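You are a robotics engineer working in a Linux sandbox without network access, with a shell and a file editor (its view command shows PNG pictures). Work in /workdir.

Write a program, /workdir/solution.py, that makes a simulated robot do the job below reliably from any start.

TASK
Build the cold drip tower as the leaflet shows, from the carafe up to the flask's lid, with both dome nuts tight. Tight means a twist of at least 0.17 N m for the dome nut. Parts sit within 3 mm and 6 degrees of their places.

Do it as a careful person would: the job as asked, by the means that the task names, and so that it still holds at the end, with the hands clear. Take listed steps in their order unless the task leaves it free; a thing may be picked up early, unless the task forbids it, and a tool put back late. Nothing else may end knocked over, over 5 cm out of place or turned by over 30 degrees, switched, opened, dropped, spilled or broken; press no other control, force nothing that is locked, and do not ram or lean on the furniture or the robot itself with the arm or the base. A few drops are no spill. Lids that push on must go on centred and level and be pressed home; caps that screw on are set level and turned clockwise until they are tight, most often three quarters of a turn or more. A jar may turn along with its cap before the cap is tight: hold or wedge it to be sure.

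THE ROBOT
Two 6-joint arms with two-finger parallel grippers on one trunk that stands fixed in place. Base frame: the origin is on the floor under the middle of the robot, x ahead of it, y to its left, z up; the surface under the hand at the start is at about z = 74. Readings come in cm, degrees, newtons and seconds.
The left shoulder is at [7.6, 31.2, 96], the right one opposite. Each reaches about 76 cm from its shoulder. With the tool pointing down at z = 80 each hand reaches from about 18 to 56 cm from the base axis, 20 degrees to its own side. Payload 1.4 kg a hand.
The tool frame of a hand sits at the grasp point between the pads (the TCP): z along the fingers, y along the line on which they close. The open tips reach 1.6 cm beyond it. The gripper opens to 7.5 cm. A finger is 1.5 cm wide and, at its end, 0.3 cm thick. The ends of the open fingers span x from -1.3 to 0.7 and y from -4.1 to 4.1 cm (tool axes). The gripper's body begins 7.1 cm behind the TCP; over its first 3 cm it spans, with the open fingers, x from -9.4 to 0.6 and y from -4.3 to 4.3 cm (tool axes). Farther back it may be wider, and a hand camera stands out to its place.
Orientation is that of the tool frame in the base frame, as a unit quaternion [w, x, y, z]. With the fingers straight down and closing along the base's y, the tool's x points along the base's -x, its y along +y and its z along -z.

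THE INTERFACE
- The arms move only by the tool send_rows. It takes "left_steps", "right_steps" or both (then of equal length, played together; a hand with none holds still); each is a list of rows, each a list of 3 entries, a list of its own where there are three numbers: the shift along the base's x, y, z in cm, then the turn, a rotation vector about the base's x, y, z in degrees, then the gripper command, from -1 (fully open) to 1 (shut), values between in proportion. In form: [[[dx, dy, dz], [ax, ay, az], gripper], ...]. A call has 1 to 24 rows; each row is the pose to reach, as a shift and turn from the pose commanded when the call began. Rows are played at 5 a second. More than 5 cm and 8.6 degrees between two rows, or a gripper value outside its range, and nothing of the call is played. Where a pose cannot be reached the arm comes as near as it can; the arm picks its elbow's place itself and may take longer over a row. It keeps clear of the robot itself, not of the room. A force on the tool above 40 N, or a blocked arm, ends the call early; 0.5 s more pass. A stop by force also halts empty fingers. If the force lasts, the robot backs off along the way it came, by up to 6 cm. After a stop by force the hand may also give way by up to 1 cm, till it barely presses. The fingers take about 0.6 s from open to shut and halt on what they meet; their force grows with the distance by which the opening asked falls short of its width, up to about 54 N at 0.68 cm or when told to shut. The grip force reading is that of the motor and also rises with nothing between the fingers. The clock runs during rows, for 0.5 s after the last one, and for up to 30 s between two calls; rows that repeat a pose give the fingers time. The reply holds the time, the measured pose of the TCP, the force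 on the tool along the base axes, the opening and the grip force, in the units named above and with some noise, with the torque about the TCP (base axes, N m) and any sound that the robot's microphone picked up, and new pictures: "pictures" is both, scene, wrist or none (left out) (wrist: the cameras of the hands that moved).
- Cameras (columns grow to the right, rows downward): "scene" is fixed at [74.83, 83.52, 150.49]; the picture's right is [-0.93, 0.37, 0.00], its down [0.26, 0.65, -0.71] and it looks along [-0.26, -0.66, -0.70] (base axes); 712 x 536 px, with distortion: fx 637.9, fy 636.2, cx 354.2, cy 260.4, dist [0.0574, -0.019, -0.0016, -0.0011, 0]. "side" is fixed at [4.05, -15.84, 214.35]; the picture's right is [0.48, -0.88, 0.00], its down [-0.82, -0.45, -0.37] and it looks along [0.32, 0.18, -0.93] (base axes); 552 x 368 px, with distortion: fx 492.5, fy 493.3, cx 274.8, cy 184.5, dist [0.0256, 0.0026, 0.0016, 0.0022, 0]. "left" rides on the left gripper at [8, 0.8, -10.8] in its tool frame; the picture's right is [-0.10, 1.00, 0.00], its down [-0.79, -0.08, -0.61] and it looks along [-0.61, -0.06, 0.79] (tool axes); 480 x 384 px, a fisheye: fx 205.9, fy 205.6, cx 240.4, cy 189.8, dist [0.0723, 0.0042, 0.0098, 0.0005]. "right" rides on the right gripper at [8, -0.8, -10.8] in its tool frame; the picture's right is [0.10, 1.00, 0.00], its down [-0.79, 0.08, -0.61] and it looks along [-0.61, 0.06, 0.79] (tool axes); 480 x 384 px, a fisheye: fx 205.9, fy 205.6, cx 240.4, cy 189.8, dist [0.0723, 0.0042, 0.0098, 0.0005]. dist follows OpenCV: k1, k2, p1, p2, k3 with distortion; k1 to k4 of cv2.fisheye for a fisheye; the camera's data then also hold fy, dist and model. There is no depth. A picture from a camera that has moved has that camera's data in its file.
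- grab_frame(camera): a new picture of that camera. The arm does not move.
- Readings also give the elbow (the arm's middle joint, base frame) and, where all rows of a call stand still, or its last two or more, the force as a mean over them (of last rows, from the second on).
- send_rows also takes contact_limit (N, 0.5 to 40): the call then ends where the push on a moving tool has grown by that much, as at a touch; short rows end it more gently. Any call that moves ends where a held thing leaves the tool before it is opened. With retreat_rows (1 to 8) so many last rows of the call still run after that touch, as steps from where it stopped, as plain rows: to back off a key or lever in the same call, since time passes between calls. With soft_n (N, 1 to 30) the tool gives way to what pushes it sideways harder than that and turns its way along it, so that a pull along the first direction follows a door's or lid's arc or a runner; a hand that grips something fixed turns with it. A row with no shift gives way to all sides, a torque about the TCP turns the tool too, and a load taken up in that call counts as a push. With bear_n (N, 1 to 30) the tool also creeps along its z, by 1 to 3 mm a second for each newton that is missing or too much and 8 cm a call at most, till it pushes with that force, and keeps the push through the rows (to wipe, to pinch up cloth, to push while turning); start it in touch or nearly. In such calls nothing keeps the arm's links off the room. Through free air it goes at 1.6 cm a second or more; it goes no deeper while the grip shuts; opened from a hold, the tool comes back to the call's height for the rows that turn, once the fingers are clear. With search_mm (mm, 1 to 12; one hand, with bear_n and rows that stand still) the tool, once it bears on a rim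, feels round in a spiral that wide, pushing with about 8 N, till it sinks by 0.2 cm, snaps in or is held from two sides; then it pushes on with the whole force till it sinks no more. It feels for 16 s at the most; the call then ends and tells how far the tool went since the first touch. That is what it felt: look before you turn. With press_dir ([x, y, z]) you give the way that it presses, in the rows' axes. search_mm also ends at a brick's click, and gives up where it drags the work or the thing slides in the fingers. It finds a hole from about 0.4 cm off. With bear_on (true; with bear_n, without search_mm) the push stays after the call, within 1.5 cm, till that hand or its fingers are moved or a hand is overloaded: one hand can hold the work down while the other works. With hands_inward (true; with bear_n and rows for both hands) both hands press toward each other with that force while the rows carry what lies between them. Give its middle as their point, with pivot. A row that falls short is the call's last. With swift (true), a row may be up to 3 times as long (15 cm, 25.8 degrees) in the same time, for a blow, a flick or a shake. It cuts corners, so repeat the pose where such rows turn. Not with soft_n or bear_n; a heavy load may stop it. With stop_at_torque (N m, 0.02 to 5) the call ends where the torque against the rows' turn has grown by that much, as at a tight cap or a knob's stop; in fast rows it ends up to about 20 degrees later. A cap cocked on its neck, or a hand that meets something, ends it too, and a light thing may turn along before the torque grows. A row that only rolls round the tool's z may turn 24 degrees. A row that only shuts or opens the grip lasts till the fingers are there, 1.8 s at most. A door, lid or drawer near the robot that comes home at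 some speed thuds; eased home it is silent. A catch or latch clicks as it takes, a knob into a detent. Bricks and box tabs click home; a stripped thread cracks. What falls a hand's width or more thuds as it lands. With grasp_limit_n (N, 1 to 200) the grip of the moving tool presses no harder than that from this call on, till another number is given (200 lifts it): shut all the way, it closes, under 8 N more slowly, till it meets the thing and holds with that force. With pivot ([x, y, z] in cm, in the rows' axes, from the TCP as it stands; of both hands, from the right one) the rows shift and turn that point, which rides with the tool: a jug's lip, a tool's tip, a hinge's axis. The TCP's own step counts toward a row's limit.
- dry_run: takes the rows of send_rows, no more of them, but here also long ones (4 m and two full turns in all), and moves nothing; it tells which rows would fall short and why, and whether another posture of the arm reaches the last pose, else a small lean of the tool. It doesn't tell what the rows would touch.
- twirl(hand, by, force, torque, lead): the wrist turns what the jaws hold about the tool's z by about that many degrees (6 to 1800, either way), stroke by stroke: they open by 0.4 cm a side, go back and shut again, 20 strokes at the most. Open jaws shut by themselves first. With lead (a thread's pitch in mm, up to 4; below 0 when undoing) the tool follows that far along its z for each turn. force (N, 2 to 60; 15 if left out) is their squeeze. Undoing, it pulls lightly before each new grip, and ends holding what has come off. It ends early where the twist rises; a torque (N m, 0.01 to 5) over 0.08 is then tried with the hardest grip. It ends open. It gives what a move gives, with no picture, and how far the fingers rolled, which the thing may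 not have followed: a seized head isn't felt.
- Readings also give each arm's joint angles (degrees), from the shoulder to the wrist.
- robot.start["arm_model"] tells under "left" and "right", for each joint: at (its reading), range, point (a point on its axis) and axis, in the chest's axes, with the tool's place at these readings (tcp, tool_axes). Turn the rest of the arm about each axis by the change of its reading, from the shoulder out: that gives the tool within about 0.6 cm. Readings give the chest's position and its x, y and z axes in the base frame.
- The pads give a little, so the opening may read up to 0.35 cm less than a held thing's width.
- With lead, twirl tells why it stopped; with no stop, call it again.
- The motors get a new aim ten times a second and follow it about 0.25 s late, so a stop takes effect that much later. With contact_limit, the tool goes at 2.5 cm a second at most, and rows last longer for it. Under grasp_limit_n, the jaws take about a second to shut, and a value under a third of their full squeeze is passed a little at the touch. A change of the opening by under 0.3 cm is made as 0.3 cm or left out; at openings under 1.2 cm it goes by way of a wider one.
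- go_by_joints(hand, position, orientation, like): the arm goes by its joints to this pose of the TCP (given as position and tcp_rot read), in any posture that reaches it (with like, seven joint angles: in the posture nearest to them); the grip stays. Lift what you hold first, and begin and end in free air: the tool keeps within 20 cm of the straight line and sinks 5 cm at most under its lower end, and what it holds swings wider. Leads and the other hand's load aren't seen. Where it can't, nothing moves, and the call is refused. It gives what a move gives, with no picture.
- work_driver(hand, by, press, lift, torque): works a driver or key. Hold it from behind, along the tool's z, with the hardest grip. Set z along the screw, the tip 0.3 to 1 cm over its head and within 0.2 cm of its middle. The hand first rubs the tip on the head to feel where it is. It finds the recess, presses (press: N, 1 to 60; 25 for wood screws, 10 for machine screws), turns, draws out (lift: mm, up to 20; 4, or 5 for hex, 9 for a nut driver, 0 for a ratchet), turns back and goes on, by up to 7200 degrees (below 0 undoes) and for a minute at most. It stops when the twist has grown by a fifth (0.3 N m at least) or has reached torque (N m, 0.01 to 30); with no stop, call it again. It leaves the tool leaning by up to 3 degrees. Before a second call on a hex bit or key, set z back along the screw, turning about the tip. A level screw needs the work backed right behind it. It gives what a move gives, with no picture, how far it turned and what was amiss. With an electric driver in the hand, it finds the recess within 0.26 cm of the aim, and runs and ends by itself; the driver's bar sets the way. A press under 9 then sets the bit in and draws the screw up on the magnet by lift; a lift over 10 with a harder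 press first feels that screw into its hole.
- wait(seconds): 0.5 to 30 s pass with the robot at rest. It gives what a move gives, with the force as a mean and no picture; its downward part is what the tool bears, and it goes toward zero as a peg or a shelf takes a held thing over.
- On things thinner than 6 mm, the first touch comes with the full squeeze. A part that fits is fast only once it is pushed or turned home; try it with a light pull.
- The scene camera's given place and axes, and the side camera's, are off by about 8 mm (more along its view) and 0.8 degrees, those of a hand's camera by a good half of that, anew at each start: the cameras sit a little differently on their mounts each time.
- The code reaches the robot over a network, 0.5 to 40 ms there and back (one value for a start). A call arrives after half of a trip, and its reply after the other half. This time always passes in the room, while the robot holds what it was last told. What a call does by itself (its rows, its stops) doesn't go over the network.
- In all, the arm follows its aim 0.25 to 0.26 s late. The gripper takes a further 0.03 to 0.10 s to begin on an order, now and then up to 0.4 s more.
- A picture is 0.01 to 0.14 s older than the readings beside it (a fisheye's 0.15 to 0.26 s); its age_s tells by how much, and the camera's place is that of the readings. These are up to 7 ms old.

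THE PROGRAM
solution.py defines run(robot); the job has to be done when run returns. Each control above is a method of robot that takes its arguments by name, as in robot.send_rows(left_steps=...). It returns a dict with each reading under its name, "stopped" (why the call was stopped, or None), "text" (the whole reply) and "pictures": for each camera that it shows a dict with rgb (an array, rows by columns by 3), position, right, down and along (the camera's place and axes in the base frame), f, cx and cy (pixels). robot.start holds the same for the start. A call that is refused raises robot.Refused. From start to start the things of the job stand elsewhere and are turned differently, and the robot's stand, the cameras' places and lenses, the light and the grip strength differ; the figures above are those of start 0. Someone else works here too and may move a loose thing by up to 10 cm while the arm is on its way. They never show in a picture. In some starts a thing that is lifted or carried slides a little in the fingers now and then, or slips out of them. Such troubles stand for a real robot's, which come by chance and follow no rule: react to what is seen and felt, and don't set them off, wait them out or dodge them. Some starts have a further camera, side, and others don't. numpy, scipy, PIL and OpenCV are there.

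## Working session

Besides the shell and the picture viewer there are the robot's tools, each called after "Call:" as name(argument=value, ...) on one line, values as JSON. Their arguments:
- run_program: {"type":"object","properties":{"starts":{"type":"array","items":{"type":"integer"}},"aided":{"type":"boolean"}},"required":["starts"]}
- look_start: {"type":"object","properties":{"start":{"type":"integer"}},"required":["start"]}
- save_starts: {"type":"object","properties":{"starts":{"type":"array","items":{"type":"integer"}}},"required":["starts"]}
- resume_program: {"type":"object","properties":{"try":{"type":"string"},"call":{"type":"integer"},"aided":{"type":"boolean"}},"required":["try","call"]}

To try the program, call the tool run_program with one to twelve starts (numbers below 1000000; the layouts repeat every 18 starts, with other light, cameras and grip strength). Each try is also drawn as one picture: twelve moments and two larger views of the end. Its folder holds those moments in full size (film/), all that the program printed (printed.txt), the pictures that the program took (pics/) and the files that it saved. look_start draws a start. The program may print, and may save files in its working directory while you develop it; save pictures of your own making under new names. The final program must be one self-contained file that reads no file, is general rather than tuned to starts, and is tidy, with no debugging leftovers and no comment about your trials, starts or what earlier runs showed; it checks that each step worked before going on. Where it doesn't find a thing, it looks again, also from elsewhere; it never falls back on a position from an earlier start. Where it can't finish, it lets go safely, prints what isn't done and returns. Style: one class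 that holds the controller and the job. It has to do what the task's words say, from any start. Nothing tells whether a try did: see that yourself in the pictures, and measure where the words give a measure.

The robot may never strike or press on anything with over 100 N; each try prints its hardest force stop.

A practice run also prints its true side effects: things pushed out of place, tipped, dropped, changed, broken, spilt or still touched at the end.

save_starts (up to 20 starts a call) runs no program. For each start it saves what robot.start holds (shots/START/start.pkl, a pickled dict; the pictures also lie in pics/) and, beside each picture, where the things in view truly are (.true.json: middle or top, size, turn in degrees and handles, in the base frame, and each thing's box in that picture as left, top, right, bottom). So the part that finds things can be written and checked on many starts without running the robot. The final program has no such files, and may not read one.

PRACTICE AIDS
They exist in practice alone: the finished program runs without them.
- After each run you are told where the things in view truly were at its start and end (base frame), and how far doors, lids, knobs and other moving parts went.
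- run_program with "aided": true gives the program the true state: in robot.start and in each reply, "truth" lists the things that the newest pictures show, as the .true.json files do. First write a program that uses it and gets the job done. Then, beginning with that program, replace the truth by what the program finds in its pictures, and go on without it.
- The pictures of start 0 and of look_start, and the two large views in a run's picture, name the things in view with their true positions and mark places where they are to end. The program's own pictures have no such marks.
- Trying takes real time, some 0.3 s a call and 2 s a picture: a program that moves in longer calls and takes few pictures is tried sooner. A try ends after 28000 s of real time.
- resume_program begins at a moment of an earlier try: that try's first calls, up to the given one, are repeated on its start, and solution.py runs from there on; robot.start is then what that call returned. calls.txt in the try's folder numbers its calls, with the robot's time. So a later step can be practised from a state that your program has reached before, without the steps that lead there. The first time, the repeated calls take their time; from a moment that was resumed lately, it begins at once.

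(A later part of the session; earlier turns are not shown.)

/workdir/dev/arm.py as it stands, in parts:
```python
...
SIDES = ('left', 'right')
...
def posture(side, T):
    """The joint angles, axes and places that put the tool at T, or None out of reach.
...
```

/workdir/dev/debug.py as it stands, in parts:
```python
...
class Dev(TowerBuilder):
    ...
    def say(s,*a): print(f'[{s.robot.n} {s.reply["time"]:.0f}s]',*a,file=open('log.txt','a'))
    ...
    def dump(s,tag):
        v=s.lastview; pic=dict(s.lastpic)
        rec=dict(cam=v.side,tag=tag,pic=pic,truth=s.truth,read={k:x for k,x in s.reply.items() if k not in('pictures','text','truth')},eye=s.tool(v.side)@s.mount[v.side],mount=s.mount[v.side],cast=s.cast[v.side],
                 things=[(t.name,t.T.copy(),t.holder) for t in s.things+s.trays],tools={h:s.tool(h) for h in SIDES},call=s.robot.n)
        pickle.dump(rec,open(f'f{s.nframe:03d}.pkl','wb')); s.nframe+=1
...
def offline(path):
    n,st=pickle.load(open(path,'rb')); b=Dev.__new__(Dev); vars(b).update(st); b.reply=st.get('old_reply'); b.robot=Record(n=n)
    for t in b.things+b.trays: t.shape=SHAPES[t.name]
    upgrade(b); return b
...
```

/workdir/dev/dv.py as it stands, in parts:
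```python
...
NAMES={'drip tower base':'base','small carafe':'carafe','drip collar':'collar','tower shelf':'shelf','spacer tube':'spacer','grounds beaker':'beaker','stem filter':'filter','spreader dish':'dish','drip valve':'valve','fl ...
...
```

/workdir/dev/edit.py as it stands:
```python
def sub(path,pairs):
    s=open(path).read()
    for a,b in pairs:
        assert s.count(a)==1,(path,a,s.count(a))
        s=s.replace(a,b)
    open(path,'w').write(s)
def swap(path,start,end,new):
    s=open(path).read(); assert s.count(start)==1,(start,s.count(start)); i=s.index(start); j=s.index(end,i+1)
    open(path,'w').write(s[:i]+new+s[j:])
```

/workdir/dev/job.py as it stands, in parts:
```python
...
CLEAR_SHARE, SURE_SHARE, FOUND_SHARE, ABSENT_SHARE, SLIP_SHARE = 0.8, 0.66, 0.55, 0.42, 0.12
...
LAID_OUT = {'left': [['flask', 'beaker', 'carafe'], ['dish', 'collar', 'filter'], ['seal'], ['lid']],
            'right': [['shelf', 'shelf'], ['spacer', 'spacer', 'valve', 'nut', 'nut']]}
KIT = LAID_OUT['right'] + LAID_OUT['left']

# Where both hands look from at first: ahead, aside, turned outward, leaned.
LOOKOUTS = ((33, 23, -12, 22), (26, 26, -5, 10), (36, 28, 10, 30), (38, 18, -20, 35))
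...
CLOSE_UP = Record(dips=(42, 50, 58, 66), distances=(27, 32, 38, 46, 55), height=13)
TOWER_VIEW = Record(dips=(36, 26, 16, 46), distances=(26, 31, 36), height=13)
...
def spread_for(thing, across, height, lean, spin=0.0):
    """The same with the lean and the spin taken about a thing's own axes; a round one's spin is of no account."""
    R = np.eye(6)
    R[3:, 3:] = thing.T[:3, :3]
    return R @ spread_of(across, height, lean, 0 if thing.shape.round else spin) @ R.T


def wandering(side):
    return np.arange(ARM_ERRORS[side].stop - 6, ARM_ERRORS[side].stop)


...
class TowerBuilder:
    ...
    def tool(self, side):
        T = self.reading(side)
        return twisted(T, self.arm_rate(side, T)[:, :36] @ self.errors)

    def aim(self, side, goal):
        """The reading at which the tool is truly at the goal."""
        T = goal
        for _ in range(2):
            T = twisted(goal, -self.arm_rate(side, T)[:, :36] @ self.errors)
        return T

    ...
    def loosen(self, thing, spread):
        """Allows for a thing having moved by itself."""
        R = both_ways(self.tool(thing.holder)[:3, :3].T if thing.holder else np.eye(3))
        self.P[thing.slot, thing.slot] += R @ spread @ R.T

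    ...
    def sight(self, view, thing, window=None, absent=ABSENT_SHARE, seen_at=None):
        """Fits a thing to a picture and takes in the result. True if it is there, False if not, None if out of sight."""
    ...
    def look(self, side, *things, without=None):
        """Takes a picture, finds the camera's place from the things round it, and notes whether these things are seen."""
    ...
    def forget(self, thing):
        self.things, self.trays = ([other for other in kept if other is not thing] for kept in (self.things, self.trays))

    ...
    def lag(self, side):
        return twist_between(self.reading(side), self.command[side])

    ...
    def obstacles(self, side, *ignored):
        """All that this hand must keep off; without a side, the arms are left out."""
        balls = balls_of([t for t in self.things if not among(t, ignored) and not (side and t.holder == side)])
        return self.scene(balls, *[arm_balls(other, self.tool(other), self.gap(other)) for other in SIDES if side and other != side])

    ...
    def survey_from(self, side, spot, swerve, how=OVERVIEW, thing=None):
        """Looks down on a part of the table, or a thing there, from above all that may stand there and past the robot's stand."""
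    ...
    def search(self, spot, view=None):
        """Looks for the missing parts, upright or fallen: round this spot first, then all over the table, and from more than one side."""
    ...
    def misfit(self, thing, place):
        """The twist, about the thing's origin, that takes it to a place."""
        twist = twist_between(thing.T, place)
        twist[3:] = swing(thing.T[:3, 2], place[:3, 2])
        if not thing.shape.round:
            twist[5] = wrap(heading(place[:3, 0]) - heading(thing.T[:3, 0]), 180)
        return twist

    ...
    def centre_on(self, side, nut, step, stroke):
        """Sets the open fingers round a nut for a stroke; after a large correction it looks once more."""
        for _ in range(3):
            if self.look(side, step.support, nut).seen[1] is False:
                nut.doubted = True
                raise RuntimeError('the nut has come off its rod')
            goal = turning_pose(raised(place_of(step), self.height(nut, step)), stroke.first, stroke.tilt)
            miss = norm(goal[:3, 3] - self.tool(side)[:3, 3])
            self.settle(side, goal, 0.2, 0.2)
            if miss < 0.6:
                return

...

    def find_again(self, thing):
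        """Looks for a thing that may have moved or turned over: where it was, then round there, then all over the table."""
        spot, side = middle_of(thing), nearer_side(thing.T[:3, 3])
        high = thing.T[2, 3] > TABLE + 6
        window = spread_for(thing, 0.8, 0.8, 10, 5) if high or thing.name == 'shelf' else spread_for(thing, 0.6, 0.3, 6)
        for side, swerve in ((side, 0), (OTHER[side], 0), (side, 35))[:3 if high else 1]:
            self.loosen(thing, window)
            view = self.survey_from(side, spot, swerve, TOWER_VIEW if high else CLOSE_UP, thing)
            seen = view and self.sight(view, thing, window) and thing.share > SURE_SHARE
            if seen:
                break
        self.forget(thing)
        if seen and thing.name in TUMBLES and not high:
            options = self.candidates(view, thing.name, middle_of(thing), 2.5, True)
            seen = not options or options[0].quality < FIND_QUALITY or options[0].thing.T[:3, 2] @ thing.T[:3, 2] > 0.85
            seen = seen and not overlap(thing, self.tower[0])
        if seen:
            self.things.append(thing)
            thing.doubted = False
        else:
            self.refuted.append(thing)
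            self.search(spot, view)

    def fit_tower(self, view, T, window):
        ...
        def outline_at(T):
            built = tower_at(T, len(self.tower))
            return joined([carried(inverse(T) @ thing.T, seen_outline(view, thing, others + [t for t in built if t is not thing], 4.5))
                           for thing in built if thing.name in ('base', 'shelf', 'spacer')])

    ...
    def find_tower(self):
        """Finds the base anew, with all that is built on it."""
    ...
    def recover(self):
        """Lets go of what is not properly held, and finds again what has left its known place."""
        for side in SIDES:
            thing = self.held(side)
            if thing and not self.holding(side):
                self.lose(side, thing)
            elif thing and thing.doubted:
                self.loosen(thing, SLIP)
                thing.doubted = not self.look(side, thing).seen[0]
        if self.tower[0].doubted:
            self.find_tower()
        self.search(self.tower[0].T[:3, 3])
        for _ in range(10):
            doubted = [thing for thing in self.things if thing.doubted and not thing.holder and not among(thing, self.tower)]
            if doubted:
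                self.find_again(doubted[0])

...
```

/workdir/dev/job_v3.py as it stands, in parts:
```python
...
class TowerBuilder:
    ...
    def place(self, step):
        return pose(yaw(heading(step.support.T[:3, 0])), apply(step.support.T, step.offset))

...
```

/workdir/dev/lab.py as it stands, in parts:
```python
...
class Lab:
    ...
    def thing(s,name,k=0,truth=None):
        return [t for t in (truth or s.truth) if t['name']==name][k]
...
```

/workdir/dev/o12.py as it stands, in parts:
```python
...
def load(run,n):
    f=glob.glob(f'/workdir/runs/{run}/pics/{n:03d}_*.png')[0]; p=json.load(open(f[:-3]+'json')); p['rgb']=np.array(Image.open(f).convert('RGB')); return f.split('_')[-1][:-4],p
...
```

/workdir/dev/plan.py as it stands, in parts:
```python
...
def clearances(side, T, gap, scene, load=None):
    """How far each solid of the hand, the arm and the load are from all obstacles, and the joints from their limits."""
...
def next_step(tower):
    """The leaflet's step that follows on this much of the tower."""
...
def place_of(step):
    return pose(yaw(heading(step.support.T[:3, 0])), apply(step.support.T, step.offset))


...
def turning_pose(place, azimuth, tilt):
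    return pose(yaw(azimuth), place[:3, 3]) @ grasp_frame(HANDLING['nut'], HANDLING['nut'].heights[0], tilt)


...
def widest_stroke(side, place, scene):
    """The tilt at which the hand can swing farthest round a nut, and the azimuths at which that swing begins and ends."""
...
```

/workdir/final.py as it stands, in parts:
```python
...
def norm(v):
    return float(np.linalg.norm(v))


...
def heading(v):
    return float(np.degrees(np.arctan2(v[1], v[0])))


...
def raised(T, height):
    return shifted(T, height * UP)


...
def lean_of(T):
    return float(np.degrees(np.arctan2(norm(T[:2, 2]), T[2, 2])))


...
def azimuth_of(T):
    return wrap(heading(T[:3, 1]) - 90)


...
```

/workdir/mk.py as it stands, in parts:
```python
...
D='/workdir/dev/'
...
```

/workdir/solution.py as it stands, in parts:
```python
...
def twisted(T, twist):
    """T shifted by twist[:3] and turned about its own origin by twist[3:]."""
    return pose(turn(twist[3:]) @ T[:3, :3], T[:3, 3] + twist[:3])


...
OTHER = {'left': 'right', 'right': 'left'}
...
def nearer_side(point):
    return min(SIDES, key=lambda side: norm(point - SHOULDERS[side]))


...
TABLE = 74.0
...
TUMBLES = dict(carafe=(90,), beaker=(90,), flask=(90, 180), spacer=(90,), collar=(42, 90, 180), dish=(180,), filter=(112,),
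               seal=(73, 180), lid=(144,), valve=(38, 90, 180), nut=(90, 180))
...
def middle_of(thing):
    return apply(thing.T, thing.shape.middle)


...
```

```bash
cd /workdir/dev; cat > q220.py <<'E'
from debug import *
b=offline('/workdir/runs/064_start220/state_9.pkl')
base=b.tower[0]; print(base.T[:3,3],heading(base.T[:3,0]))
step=next_step(b.tower); place=place_of(step); print(place[:3,3])
sc=b.obstacles(None)
for side in SIDES:
    st=widest_stroke(side,place,sc); print(side,vars(st))
b=offline('/workdir/runs/064_start220/state_t1.pkl')
nut=[t for t in b.things if t.name=='nut' and t.T[2,3]>90][0]
sc=b.obstacles(None,nut); print(b.errors[:18])
st=widest_stroke('left',place,sc); print(vars(st))
for a in np.arange(st.first,st.last-12,-10):
    T=raised(turning_pose(place,a,st.tilt),0.7); A=b.aim('left',T); p=posture('left',A); g,m=clearances('left',T,4.5,sc)
    print(round(a),p and p.angles,p and round(p.margin,1),g,round(m,1))
for f in (228,229,230,231,232,233):
    r=pickle.load(open(f'/workdir/runs/064_start220/f{f}.pkl','rb'))
    print(f,r['call'],r['read']['left_joint angles'],r['read']['left_contact_force'],r['read']['left_torque'],[(x['name'],x['centre'],x['yaw'],x['tilt']) for x in r['truth'] if dv.NAMES.get(x['name']) in('base','nut')])
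E
python3 q220.py; grep -n "def clearances" -A28 plan.py; grep -n "JOINT_LIMITS =" -A3 arm.py; grep -n "ROOM_NEEDED =\|MARGIN_NEEDED =\|ROOM_NEEDED," plan.py
```

```text
[38.46  1.95 74.04] 17.264821700440788
[ 45.96   4.28 100.42]
left {'tilt': 44, 'first': np.float64(32.23126828090105), 'last': np.float64(-102.76873171909895), 'span': 135}
right {'tilt': 44, 'first': np.float64(80.62310072806106), 'last': np.float64(0.6231007280610612), 'span': 80}
[ 0.05  0.58 -0.21  6.93 -0.37 -0.57  0.01  0.46 -1.27  0.6  -0.83  0.28 -0.   -0.   -0.   -0.    0.    0.  ]
{'tilt': 44, 'first': np.float64(37.23126828090105), 'last': np.float64(-102.76873171909895), 'span': 140}
37 [-45.18  38.82  42.53  84.13  42.87 -78.79] 3.9 [0.74 0.92 2.37 2.18 3.88 3.87 4.1  4.95 6.92 3.11 1.9  9.   9.  ] 4.9
27 [-44.7   29.19  58.79  68.26  40.68 -65.12] 11.8 [0.81 0.75 2.27 2.11 4.09 3.94 4.12 5.02 6.92 3.14 1.84 9.   9.  ] 12.2
17 [-43.82  22.23  69.97  55.78  36.8  -52.14] 18.3 [0.83 0.77 2.12 2.11 4.38 4.37 4.32 5.04 6.94 3.3  1.84 9.   9.  ] 18.6
7 [-42.53  16.92  78.21  46.01  31.42 -40.18] 23.8 [0.78 0.74 2.09 2.25 4.06 4.18 4.16 4.91 6.95 3.08 1.9  9.   9.  ] 24.1
-3 [-40.84  12.94  84.23  38.7   24.8  -29.29] 28.4 [0.85 0.7  2.14 2.37 3.89 3.94 4.17 4.97 6.95 3.17 2.   9.   9.  ] 28.5
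-13 [-38.81  10.14  88.39  33.64  17.23 -19.29] 31.7 [0.89 0.75 2.12 2.34 3.88 3.88 4.1  4.93 7.02 3.14 3.09 9.   9.  ] 31.8
-23 [-36.51   8.43  90.89  30.59   9.    -9.92] 33.8 [0.93 0.75 2.13 2.17 3.86 3.94 4.11 4.9  6.92 4.61 4.56 9.   9.  ] 33.9
-33 [-34.07   7.79  91.86  29.41   0.43  -0.87] 34.6 [0.82 0.76 2.37 2.16 3.89 3.89 4.25 5.01 6.91 5.87 5.47 9.   9.  ] 34.6
-43 [-31.62   8.22  91.32  30.03  -8.19   8.15] 34.1 [0.78 1.03 2.13 2.12 3.85 3.92 4.1  4.92 6.92 6.99 6.62 9.   9.  ] 34.2
-53 [-29.29   9.71  89.24  32.51 -16.55  17.46] 32.4 [1.06 1.02 2.25 2.25 3.82 4.45 4.11 5.01 6.91 7.96 7.41 9.   9.  ] 32.5
-63 [-27.2   12.29  85.53  37.01 -24.32  27.37] 29.4 [1.   0.83 2.11 2.23 3.91 4.7  4.57 5.68 7.58 9.08 8.32 9.   9.  ] 29.5
-73 [-25.45  16.03  79.99  43.77 -31.22  38.18] 25.1 [ 0.77  0.72  2.28  2.2   4.74  4.89  5.37  6.94  8.84 10.34  9.34  9.    9.  ] 25.3
-83 [-24.09  21.06  72.28  53.06 -36.93  50.11] 19.8 [ 0.78  0.92  2.36  2.2   4.9   4.9   5.5   7.1   9.   10.5   9.5   9.    9.  ] 20.0
-93 [-23.14  27.68  61.8   65.12 -41.17  63.21] 13.4 [ 1.    1.12  2.23  2.17  4.91  4.91  5.51  7.11  9.01 10.51  9.51  9.    9.  ] 13.7
-103 [-22.59  36.63  46.93  80.41 -43.72  77.18] 6.4 [ 1.02  0.95  2.2   2.28  4.93  4.93  5.53  7.13  9.03 10.53  9.53  9.    9.  ] 6.8
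-113 None None [-9. -9. -9. -9. -9. -9. -9. -9. -9. -9. -9. -9. -9.] -90.0
228 454 [44.9, 39.4, 0.0, 40.5, 83.1, 132.6, 78.5] [-9.0, 10.6, -5.1] [-0.22, -0.24, 0.09] [('drip tower base', [38.3, 2.5, 87.8], 17.0, 0), ('dome nut', [45.8, 4.9, 102.3], 70.0, 0), ('dome nut', [28.5, -31.0, 75.6], 91.0, 0)]
229 457 [45.0, 38.7, 0.0, 42.8, 83.5, 132.8, 78.8] [-0.7, -0.2, -0.6] [-0.17, -0.15, 0.03] [('drip tower base', [38.3, 2.5, 87.8], 17.0, 0), ('dome nut', [45.8, 4.9, 102.3], 70.0, 0), ('dome nut', [28.5, -31.0, 75.6], 91.0, 0)]
230 463 [45.0, 39.2, 0.0, 41.5, 83.1, 132.5, 78.6] [-2.1, 3.1, -3.7] [-0.16, -0.09, -0.02] [('drip tower base', [38.4, 3.0, 87.8], 15.0, 0), ('dome nut', [46.0, 5.0, 102.3], -52.0, 0), ('dome nut', [28.5, -31.0, 75.6], 91.0, 0)]
231 467 [45.0, 38.5, 0.0, 42.8, 83.4, 133.1, 77.9] [-0.1, 0.9, -1.1] [-0.15, -0.1, -0.02] [('drip tower base', [38.4, 3.0, 87.8], 15.0, 0), ('dome nut', [46.0, 5.0, 102.3], -52.0, 0), ('dome nut', [28.5, -31.0, 75.6], 91.0, 0)]
232 470 [44.9, 38.3, 0.0, 42.9, 83.2, 132.3, 78.1] [-2.0, 3.0, -2.0] [-0.05, -0.03, -0.04] [('drip tower base', [39.4, 5.0, 87.8], 3.0, 0), ('dome nut', [47.2, 5.3, 102.2], -172.0, 0), ('dome nut', [28.5, -31.0, 75.6], 91.0, 0)]
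233 475 [47.0, 37.0, 0.0, 38.3, 83.9, 135.9, 79.2] [-4.0, 6.3, -5.6] [-0.12, -0.08, -0.07] [('drip tower base', [39.6, 4.7, 87.8], 0.0, 0), ('dome nut', [47.4, 4.6, 102.2], 7.0, 0), ('dome nut', [28.5, -31.0, 75.6], 91.0, 0)]
60:def clearances(side, T, gap, scene, load=None):
61-    """How far each solid of the hand, the arm and the load are from all obstacles, and the joints from their limits."""
62-    balls, room = scene.balls, scene.room
63-    joints = posture(side, T) and posture(side, twisted(T, -error_rates(side, T) @ scene.errors[side]))
64-    gaps = np.full(len(ROOM_NEEDED), 9.0)
65-    if joints is None or joints.margin < 0:
66-        return -gaps, -90.0
67-    hand = hand_shape(side, round(gap, 1))
68-    local = apply(inverse(T), balls[:, :3])
69-    near = (np.abs(local - hand.middle) < np.array([13, 10, 13]) + balls[:, 3:]).all(1)
70-    if near.any():
71-        gaps[:-2] = (depth_in(hand.planes, local[near]) - balls[near, 3]).min(1)
72-    corners = apply(T, hand.corners)
73-    centres, radii = link_balls(joints)
74-    free = np.min([corners[:, 2] - TABLE - TRAY_FLOOR] + [depth_in(solid.planes, corners) for solid in room], 0)
75-    np.minimum.at(gaps, hand.owners, free)
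76-    gaps[-2] = min([(depth_in(solid.planes, centres[2:]) - radii[2:]).min() for solid in room] + [9.0])
77-    if len(balls):
78-        gaps[-2] = min(gaps[-2], ((cdist(centres, balls[:, :3]) - balls[:, 3]).min(1) - radii).min())
79-    if load is not None:
80-        outer, corners = load.shape.outer, apply(T @ load.grip, load.shape.outer.corners)
81-        gaps[-1] = min([corners[:, 2].min() - TABLE - TRAY_FLOOR] + [depth_in(solid.planes, corners).min() for solid in room])
82-        if len(balls):
83-            gaps[-1] = min(gaps[-1], (depth_in(outer.planes, apply(inverse(load.grip), local)) - balls[:, 3]).min())
84-    return gaps, joints.margin
85-
86-
87-def ease(side, stations, scene):
88-    """How comfortable the worst of these (pose, finger gap) pairs is: 1 will just do, 3 is plenty."""
12:JOINT_LIMITS = np.array([[-140, 140], [-88, 118], [ELBOW_BEND + 8, 175], [-88, 88], [-88, 88], [-118, 118]])
13-
14-
15-def nearer_side(point):
8:ROOM_NEEDED = np.array([0.15, 0.15, 0.35, 0.35, 0.6, 0.6, 0.7, 0.7, 0.9, 0.9, 0.9, 1.2, 0.5])
9:MARGIN_NEEDED = 3.0
```

```bash
cd /workdir/dev; cat > walk.py <<'E'
import sys,re,glob,pickle,numpy as np
sys.path.insert(0,'/workdir/dev')
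from debug import *
for f in sorted(sum([glob.glob(f'/workdir/runs/{a}*/log.txt') for a in sys.argv[1:]],[])):
    d=f[:-7]; cur=[];on=False;az=[];Fs=[];last=None
    for l in open(f):
        m=re.search(r'stroke az (-?\d+) tq \[(.*?)\] F \[(.*?)\] gap (\S+) grip (\S+)',l)
        if m:
            if not on: cur=[last]
            on=True; az.append(int(m.group(1)))
            if float(m.group(5))<30: Fs.append([float(x) for x in m.group(3).split(',')])
        m=re.search(r' f(\d+) look (\w)',l)
        if m:
            last=int(m.group(1))
            if on: cur.append(last); side={'l':'left','r':'right'}[m.group(2)]
        if on and ('s] tight' in l or 'TROUBLE' in l):
            P=[];J=None
            for k in cur:
                try: r=pickle.load(open(f'{d}f{k:03d}.pkl','rb'))
                except Exception: continue
                b=[x for x in r['truth'] or [] if dv.NAMES.get(x['name'])=='base']
                if b: P.append([*b[0]['centre'][:2],b[0]['yaw']])
                J=r['read'][r['cam']+'_joint angles']; T=r['tools'][r['cam']]
                w,x,y,z=r['read'][r['cam']+'_tcp_rot']; R=Rotation.from_quat([x,y,z,w]).as_matrix(); e=np.degrees(norm(Rotation.from_matrix(T[:3,:3]@R.T).as_rotvec()))
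            if len(P)>1:
                P=np.array(P); D=np.diff(P,axis=0); D[:,2]=(D[:,2]+90)%180-90
                print(d.split('/')[3],side[0],'OK ' if 'TROUBLE' not in l else 'BAD','n',len(P),'az %.0f..%d'%(azimuth_of(T),min(az)),'tilt %.0f'%(180-lean_of(T)),'elbow %.0f'%J[3],'err %.1f'%e,'walk %.1f turn %.0f maxstep %.1f/%.0f'%(norm(D[:,:2].sum(0)),D[:,2].sum(),np.linalg.norm(D[:,:2],axis=1).max(),np.abs(D[:,2]).max()),'F',np.round(np.mean(Fs or [[0,0,0]],0)))
            on=False;az=[];Fs=[]
E
ls /workdir/runs | cut -c1-3 | uniq | tail -12 | tr '\n' ' '; time python3 walk.py 061 062 063 064 2>&1 | sed 's/start//'
```

```text
053 054 055 056 057 058 059 060 061 062 063 064 063_1010 l OK  n 19 az 31..-99 tilt 44 elbow 44 err 3.1 walk 0.0 turn 0 maxstep 0.0/0 F [-3.  1. -0.]
063_1010 r OK  n 17 az 123..-17 tilt 43 elbow 69 err 3.9 walk 0.0 turn -1 maxstep 0.0/1 F [ 0. -3. -0.]
063_200 l BAD n 42 az 34..-96 tilt 44 elbow 51 err 2.4 walk 0.0 turn 0 maxstep 0.0/0 F [-2.  0.  0.]
063_200 l OK  n 14 az 34..-95 tilt 44 elbow 53 err 2.5 walk 0.1 turn -1 maxstep 0.1/1 F [0. 0. 0.]
063_200 r OK  n 17 az 123..-18 tilt 43 elbow 68 err 3.8 walk 0.0 turn 0 maxstep 0.0/0 F [ 0. -2.  0.]
063_201 l OK  n 17 az 41..-93 tilt 52 elbow 60 err 1.4 walk 0.0 turn 0 maxstep 0.0/0 F [-2. -1. -0.]
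063_201 r OK  n 20 az 102..-39 tilt 52 elbow 64 err 1.8 walk 0.0 turn 0 maxstep 0.0/0 F [-1. -4. -0.]
063_202 l OK  n 18 az 37..-99 tilt 49 elbow 49 err 6.7 walk 0.0 turn 0 maxstep 0.0/0 F [-2.  1.  0.]
063_202 r OK  n 18 az 121..-19 tilt 52 elbow 74 err 1.4 walk 0.0 turn 0 maxstep 0.0/0 F [-0. -2. -0.]
063_203 l OK  n 19 az 34..-95 tilt 36 elbow 50 err 5.3 walk 0.0 turn 0 maxstep 0.0/0 F [-3.  0. -0.]
063_203 l OK  n 17 az 25..-115 tilt 36 elbow 87 err 5.3 walk 0.0 turn 0 maxstep 0.0/0 F [-3. -0. -2.]
063_204 l OK  n 17 az 51..-89 tilt 44 elbow 82 err 2.5 walk 0.0 turn 0 maxstep 0.0/0 F [-2. -1. -0.]
063_204 r OK  n 18 az 110..-20 tilt 52 elbow 58 err 5.9 walk 0.0 turn 0 maxstep 0.0/0 F [-0. -3. -0.]
063_206 l OK  n 17 az 44..-97 tilt 36 elbow 66 err 2.4 walk 0.0 turn 0 maxstep 0.0/0 F [-5.  0. -0.]
063_206 r OK  n 17 az 108..-32 tilt 51 elbow 64 err 3.3 walk 0.0 turn 0 maxstep 0.0/0 F [ 1. -0.  0.]
063_208 r OK  n 17 az 108..-33 tilt 44 elbow 64 err 5.2 walk 0.0 turn 0 maxstep 0.0/0 F [-1. -4. -0.]
063_208 l OK  n 17 az 41..-98 tilt 36 elbow 76 err 3.0 walk 0.0 turn 0 maxstep 0.0/0 F [-2. -0.  1.]
063_210 l BAD n 46 az 25..-94 tilt 44 elbow 50 err 2.1 walk 0.0 turn 0 maxstep 0.0/0 F [-3.  1. -0.]
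063_210 r OK  n 20 az 89..-10 tilt 44 elbow 48 err 1.9 walk 0.0 turn 0 maxstep 0.0/0 F [0. 0. 0.]
063_212 r OK  n 22 az 102..-8 tilt 52 elbow 50 err 2.4 walk 0.0 turn 0 maxstep 0.0/1 F [-1. -4. -0.]
063_212 r OK  n 20 az 124..4 tilt 52 elbow 48 err 2.3 walk 0.0 turn 0 maxstep 0.0/0 F [ 0. -4. -0.]
063_214 l OK  n 21 az 25..-96 tilt 44 elbow 52 err 2.4 walk 0.0 turn 0 maxstep 0.0/0 F [-2. -0.  0.]
063_214 r OK  n 23 az 106..2 tilt 52 elbow 61 err 2.5 walk 0.0 turn 0 maxstep 0.0/0 F [-0. -3.  0.]
064_216 r OK  n 18 az 104..-32 tilt 52 elbow 66 err 3.3 walk 0.0 turn 0 maxstep 0.0/0 F [ 0. -2.  1.]
064_216 l OK  n 17 az 44..-97 tilt 44 elbow 78 err 3.5 walk 0.1 turn 0 maxstep 0.1/0 F [-1. -1.  1.]
064_217 r OK  n 27 az 84..-1 tilt 44 elbow 46 err 2.5 walk 0.0 turn 0 maxstep 0.0/0 F [-1. -2.  1.]
064_217 r OK  n 18 az 123..-12 tilt 52 elbow 66 err 2.8 walk 0.0 turn 0 maxstep 0.0/0 F [ 0. -2. -0.]
064_218 l OK  n 18 az 33..-96 tilt 44 elbow 51 err 2.2 walk 0.0 turn 0 maxstep 0.0/0 F [-3.  0. -0.]
064_218 r OK  n 17 az 124..-16 tilt 43 elbow 66 err 3.8 walk 0.0 turn 0 maxstep 0.0/0 F [ 0. -3. -0.]
064_219 l OK  n 17 az 43..-93 tilt 52 elbow 61 err 1.5 walk 0.0 turn 0 maxstep 0.0/0 F [-3. -1. -0.]
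064_219 r OK  n 18 az 103..-33 tilt 44 elbow 55 err 2.1 walk 0.0 turn 0 maxstep 0.0/0 F [-1. -3. -0.]
064_220 l BAD n 6 az 37..-102 tilt 44 elbow 43 err 6.8 walk 2.7 turn -14 maxstep 2.2/12 F [-14.   3.  -2.]
064_221 l OK  n 18 az 35..-95 tilt 44 elbow 55 err 4.9 walk 0.0 turn 0 maxstep 0.0/0 F [-3. -0. -1.]
064_221 r OK  n 17 az 126..-15 tilt 44 elbow 61 err 2.5 walk 0.0 turn 0 maxstep 0.0/0 F [ 0. -3. -0.]
064_222 l OK  n 17 az 50..-90 tilt 44 elbow 82 err 2.6 walk 0.1 turn 0 maxstep 0.1/0 F [-2. -1. -0.]
064_222 r OK  n 18 az 109..-21 tilt 44 elbow 55 err 5.5 walk 0.0 turn 0 maxstep 0.0/0 F [-0. -3. -0.]
064_223 l OK  n 17 az 43..-97 tilt 44 elbow 58 err 4.7 walk 0.1 turn 0 maxstep 0.1/0 F [-3.  0. -0.]
064_223 r OK  n 20 az 97..-34 tilt 52 elbow 56 err 4.6 walk 0.0 turn 0 maxstep 0.0/0 F [-1. -3. -0.]
064_224 l OK  n 17 az 44..-96 tilt 36 elbow 66 err 2.7 walk 0.0 turn 0 maxstep 0.0/0 F [-4.  0. -0.]
064_224 r OK  n 17 az 108..-32 tilt 51 elbow 64 err 3.2 walk 0.0 turn 0 maxstep 0.0/0 F [ 1. -0.  1.]
064_225 l OK  n 19 az 34..-96 tilt 44 elbow 53 err 3.7 walk 0.0 turn 0 maxstep 0.0/0 F [-3.  0. -0.]
064_225 l OK  n 17 az 24..-116 tilt 36 elbow 82 err 3.7 walk 0.0 turn 0 maxstep 0.0/0 F [-2.  0. -0.]
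064_226 r OK  n 17 az 108..-33 tilt 44 elbow 64 err 4.9 walk 0.0 turn 0 maxstep 0.0/0 F [-1. -3.  0.]
064_226 l OK  n 17 az 41..-99 tilt 36 elbow 75 err 3.1 walk 0.0 turn 0 maxstep 0.0/0 F [-3. -1. -2.]
064_227 l OK  n 25 az 17..-78 tilt 44 elbow 50 err 5.3 walk 0.0 turn 0 maxstep 0.0/0 F [-2.  0.  1.]
064_227 r OK  n 18 az 112..-19 tilt 44 elbow 53 err 4.6 walk 0.0 turn 0 maxstep 0.0/0 F [-0. -2.  0.]
real	0m1.972s
user	0m0.657s
sys	0m0.218s
```

```bash
cd /workdir; cat go.sh; grep -c "" runs/064_start220/log.txt; for r in runs/063_* runs/064_*; do echo -n "$(basename $r | sed 's/start//'): "; grep " look " $r/log.txt | grep -o "f[0-9]* look .*\(shel\|base\):[0-9./]*!" | awk '{printf "%s ", $1}' | cut -c1-120; echo; done; grep -n "def next_step" -A14 dev/plan.py; grep -n "def tower_at" -A12 dev/plan.py; grep -n "def swing_poses" -B8 -A16 dev/plan.py
```

```text
#!/bin/bash
# usage: go.sh [state.pkl] ['python action body']
cat > /workdir/solution.py <<EOT
import os; os.environ['OMP_NUM_THREADS']=os.environ['OPENBLAS_NUM_THREADS']='1'
import sys; sys.path.insert(0,'/workdir/dev')
import debug
from debug import *
def action(b):
    ${2:-b.build()}
def run(robot): debug.run(robot,'$1',action)
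EOT
688
063_1010: 
063_200: f15 

063_201: 
063_202: 
063_203: 
063_204: 
063_205: 
063_206: 
063_208: 
063_210: 
063_212: f151 

063_214: 
064_216: 
064_217: 
064_218: 
064_219: 
064_220: f232 f233 f234 f235 f236 f237 

064_221: 
064_222: 
064_223: 
064_224: 
064_225: 
064_226: 
064_227: 
233:def next_step(tower):
234-    """The leaflet's step that follows on this much of the tower."""
235-    name, on, rod, height = LEAFLET[len(tower) - 1]
236-    entry = ROD_TOP - height if on == 'base' and name != 'carafe' else HANDLING[name].entry
237-    return Record(name=name, support=[thing for thing in tower if thing.name == on][-1],
238-                  offset=np.array([rod * ROD_SPAN, 0, height]), entry=entry, short=HANDLING[name].short, leeway=0.6 if entry > 10 else 0.3,
239-                  slack=0.7 if rod else 0.4, skew=14 if name in ('nut', 'seal') else 5,
240-                  leans=((entry - 2.4, entry + 1.6), (0, 10 * (name == 'shelf'))), footing=np.zeros(2))
241-
242-
243-def step_aside(name, T, lean=0):
244-    """The step that stands a part here for the time being; it may be let go leaning on its edge."""
245-    footing = np.minimum(SHAPES[name].outer.corners[:, :2].max(0), RIB_SPAN)
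246-    return Record(name=name, support=Record(T=T), offset=np.zeros(3), entry=1.5, short=0.3, leans=((0,), (lean,)), footing=footing)
247-
253:def tower_at(site, count):
254-    """So many parts of the tower as the leaflet has them, from a base at this site up."""
255-    tower = [body('base', site)]
256-    while len(tower) < count:
257-        step = next_step(tower)
258-        tower.append(body(step.name, place_of(step)))
259-    return tower
260-
261-
262-def hovering(step, T, height):
263-    """The tool's pose that has a part so high over its place, from the pose T that has it there.
264-
265-    Round the tops of the rods a shelf leans about its long axis, which leaves its holes in line and adds to the reach."""
499-    scores = [min(ease(side, [(A, 0) for A in (T, raised(T, 3.5), shifted(T, pull))], scene), 1) for T in poses]
500-    return Record(side=side, T=poses[np.argmax(scores)], pull=pull) if max(scores) > 0.3 and x > RIB_PAIRS[1] - 4 else None
501-
502-
503-def turning_pose(place, azimuth, tilt):
504-    return pose(yaw(azimuth), place[:3, 3]) @ grasp_frame(HANDLING['nut'], HANDLING['nut'].heights[0], tilt)
505-
506-
507:def swing_poses(side, place, begin, end):
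508-    """The poses by which a hand swings round a nut from one (azimuth, tilt) to another, paced by its fastest joint."""
509-    way = np.linspace(begin, end, 25)
510-    joints = [posture(side, reachable(side, turning_pose(place, *pair), 1)) for pair in way]
511-    paces = [np.abs(b.angles - a.angles).max() if a and b else 0 for a, b in zip(joints, joints[1:])]
512-    travel = np.cumsum([0, *np.maximum(paces, norm(way[1] - way[0]) + 1e-6)])
513-    marks = travel[-1] * easing(1 + int(travel[-1] / 13))
514-    return [turning_pose(place, *(np.interp(mark, travel, column) for column in way.T)) for mark in marks]
515-
516-
517-def free_swing(side, place, tilt, azimuths, scene):
518-    """Those of these azimuths, from the first on, through which the hand can swing round a nut."""
519-    def free(azimuth):
520-        return ease(side, [(raised(turning_pose(place, azimuth, tilt), h), HANDLING['nut'].opened) for h in (0.3, 0.9)], scene) > 1.3
521-
522-    return list(itertools.takewhile(free, azimuths))
523-
```

```bash
cd /workdir/dev; cp job.py job_064.py; cp plan.py plan_064.py; python3 - <<'E'
from edit import sub
sub('job.py',[
("""            if self.look(side, step.support, nut).seen[1] is False:
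                nut.doubted = True
                raise RuntimeError('the nut has come off its rod')
""","""            for thing, seen in zip((step.support, nut), self.look(side, step.support, nut).seen):
                if seen is False:
                    thing.doubted = True
                    raise RuntimeError(f'the {thing.name} is not to be seen where it should be')
"""),
("""        if self.tower[0].doubted:
            self.find_tower()
""","""        if any(thing.doubted for thing in self.tower if thing.name in FRAME):
            self.find_tower()
"""),
("for thing in built if thing.name in ('base', 'shelf', 'spacer')])","for thing in built if thing.name in (*FRAME, 'spacer')])"),
("KIT = LAID_OUT['right'] + LAID_OUT['left']\n","KIT = LAID_OUT['right'] + LAID_OUT['left']\nFRAME = ('base', 'shelf')\n"),
("""    def find_again(self, thing):
        \"\"\"Looks for a thing that may have moved or turned over: where it was, then round there, then all over the table.\"\"\"
        spot, side = middle_of(thing), nearer_side(thing.T[:3, 3])
        high = thing.T[2, 3] > TABLE + 6
        window = spread_for(thing, 0.8, 0.8, 10, 5) if high or thing.name == 'shelf' else spread_for(thing, 0.6, 0.3, 6)
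        for side, swerve in ((side, 0), (OTHER[side], 0), (side, 35))[:3 if high else 1]:
            self.loosen(thing, window)
            view = self.survey_from(side, spot, swerve, TOWER_VIEW if high else CLOSE_UP, thing)
            seen = view and self.sight(view, thing, window) and thing.share > SURE_SHARE
            if seen:
                break
        self.forget(thing)
        if seen and thing.name in TUMBLES and not high:
""","""    def spy(self, thing):
        \"\"\"Goes to see if a thing is about where it should be; up on the tower, from several sides. Gives the answer and the view.\"\"\"
        spot, side = middle_of(thing), nearer_side(thing.T[:3, 3])
        window = spread_for(thing, 0.8, 0.8, 10, 5) if aloft(thing) or thing.name == 'shelf' else spread_for(thing, 0.6, 0.3, 6)
        for side, swerve in ((side, 0), (OTHER[side], 0), (side, 35))[:3 if aloft(thing) else 1]:
            self.loosen(thing, window)
            view = self.survey_from(side, spot, swerve, TOWER_VIEW if aloft(thing) else CLOSE_UP, thing)
            if view and self.sight(view, thing, window) and thing.share > SURE_SHARE:
                return True, view
        return False, view

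    def find_again(self, thing):
        \"\"\"Looks for a thing that may have moved or turned over: where it was, in its seat, round there, then all over the table.\"\"\"
        spot, step = middle_of(thing), next_step(self.tower)
        seen, view = self.spy(thing)
        miss = self.misfit(thing, place_of(step))
        if not seen and thing.name == step.name and norm(miss[:2]) < 5 and norm(miss[:3]) > 0.8:
            thing.T = raised(twisted(thing.T, miss), step.short / 2)
            seen, view = self.spy(thing)
        self.forget(thing)
        if seen and thing.name in TUMBLES and not aloft(thing):
"""),
("""def wandering(side):""","""def aloft(thing):
    return thing.T[2, 3] > TABLE + 6


def wandering(side):"""),
])
E
grep -n "refuted" job.py; grep -n "^def alike" -A6 *.py | grep -v _0 | head -12
cat >> debug.py <<'E'
def probe_strokes(b):
    orig=Dev.swing_round
    def sr(s,side,nut,step,tilt,az,push,**o):
        orig(s,side,nut,step,tilt,az,push,**o)
        r=s.reply; p=s.robot.grab_frame(camera=side); T=p.get('truth') or []
        pickle.dump(dict(pic=p['pictures'][side],read={k:x for k,x in r.items() if k not in('pictures','text','truth')}),open(f'p{s.robot.n}.pkl','wb'))
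        s.say('   PROBE push',push,'J',r[side+'_joint angles'],'F',r[side+'_contact_force'],'tq',r[side+'_torque'],'lag',s.lag(side),'tool-nut',s.tool(side)[:3,3]-nut.T[:3,3],[(x['name'][:9],x['centre'],x['yaw'],x['tilt']) for x in T if dv.NAMES.get(x['name']) in('base','nut') and x['centre'][2]>80])
    Dev.swing_round=sr
E
cd ..; ./go.sh /workdir/runs/064_start220/state_9.pkl 'probe_strokes(b); b.persist(b.add_part,next_step(b.tower))'; cat solution.py
```

```text
77:        self.things, self.trays, self.tower, self.holders, self.refuted, self.touched = [], [], [], [], [], set()
360:                quality -= 0.1 * any(name == other.name and alike(thing, other) for other in self.refuted)
789:        self.refuted.append(thing)
1079:            self.refuted.append(thing)
--
shapes.py:199:def alike(a, b):
shapes.py-200-    """Whether two things stand or lie in about the same place and in the same way."""
shapes.py-201-    along = a.T[:3, 2] @ b.T[:3, 2]
shapes.py-202-    return norm(middle_of(a) - middle_of(b)) < 1.2 and (abs(along) if a.name == 'spacer' else along) > 0.7
shapes.py-203-
shapes.py-204-
shapes.py-205-def within(thing, vessel):
--
import os; os.environ['OMP_NUM_THREADS']=os.environ['OPENBLAS_NUM_THREADS']='1'
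import sys; sys.path.insert(0,'/workdir/dev')
import debug
from debug import *
def action(b):
    probe_strokes(b); b.persist(b.add_part,next_step(b.tower))
def run(robot): debug.run(robot,'/workdir/runs/064_start220/state_9.pkl',action)
```

```bash
cd /workdir/dev; python3 - <<'E'
from edit import sub
sub('job.py',[
("""        miss = self.misfit(thing, place_of(step))
        if not seen and thing.name == step.name and norm(miss[:2]) < 5 and norm(miss[:3]) > 0.8:
            thing.T = raised(twisted(thing.T, miss), step.short / 2)
            seen, view = self.spy(thing)
""","""        was, miss = thing.T, self.misfit(thing, place_of(step))
        if not seen and thing.name == step.name and norm(miss[:2]) < 5 and norm(miss[:3]) > 0.8:
            thing.T = raised(twisted(was, miss), step.short / 2)
            seen, view = self.spy(thing)
            thing.T = thing.T if seen else was
""")])
E
python3 -c "import debug"
```

```text
(no output)
```

Call:
resume_program(try="064_start220", call=418, aided=true)

```text
start 220: the program ran to its end; ended at 820 s after 222 calls; force stops 0; side effects: none; picture: runs/065_start220/film.png
truly, at the start (base frame, cm): drip tower base middle [43.0, 4.6, 87.8], turned 84.0 degrees; small carafe middle [46.5, 45.6, 78.7], turned -89.0 degrees; drip collar middle [37.0, 45.5, 75.5], turned -89.0 degrees; tower shelf middle [54.3, -20.3, 75.9], turned 100.0 degrees; tower shelf middle [41.3, -23.1, 76.2], turned -89.0 degrees; spacer tube middle [33.9, -13.3, 79.6], turned -89.0 degrees; spacer tube middle [34.3, -33.3, 79.6], turned -89.0 degrees; grounds beaker middle [46.7, 37.1, 78.0], turned -89.0 degrees; stem filter middle [37.2, 37.0, 76.7], turned -89.0 degrees; spreader dish middle [37.3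, 28.5, 75.2], turned -89.0 degrees; drip valve middle [32.6, -23.3, 76.4], turned -89.0 degrees; flask seal middle [27.6, 41.3, 75.5], turned -89.0 degrees; water flask middle [46.8, 28.6, 79.1], turned -89.0 degrees; flask lid middle [27.7, 32.3, 75.9], turned -89.0 degrees; dome nut middle [28.2, -15.9, 75.6], turned 91.0 degrees; dome nut middle [28.6, -30.9, 75.6], turned 91.0 degrees
truly, at the end (base frame, cm): drip tower base middle [42.1, 8.2, 87.8], turned -20.0 degrees; small carafe middle [42.1, 8.2, 79.9], turned 166.0 degrees; drip collar middle [42.2, 8.2, 84.4], turned 177.0 degrees; tower shelf middle [42.1, 8.2, 99.8], turned 159.0 degrees; tower shelf middle [42.1, 8.2, 88.1], turned -20.0 degrees; spacer tube middle [49.4, 5.4, 93.9], turned -147.0 degrees; spacer tube middle [34.8, 10.9, 94.0], turned -37.0 degrees; grounds beaker middle [42.1, 8.2, 91.1], turned -159.0 degrees; stem filter middle [42.1, 8.0, 91.4], turned 179.0 degrees; spreader dish middle [42.1, 8.2, 94.9], turned 133.0 degrees; drip valve middle [32.6, -23.4, 76.4], turned -89.0 degrees; flask seal middle [27.6, 41.3, 75.5], turned -89.0 degrees; water flask middle [46.8, 28.6, 79.1], turned -89.0 degrees; flask lid middle [27.7, 32.3, 75.9], turned -89.0 degrees; dome nut middle [49.4, 5.5, 101.6], turned 67.0 degrees; dome nut middle [28.5, -31.0, 75.6], turned 91.0 degrees
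Setback: the nut is not to be seen where it should be
Setback: stopped in row 6 (left hand): the held thing left the tool; the commanded pose is now the measured one
parts 10 wall 830 cpu 15
```

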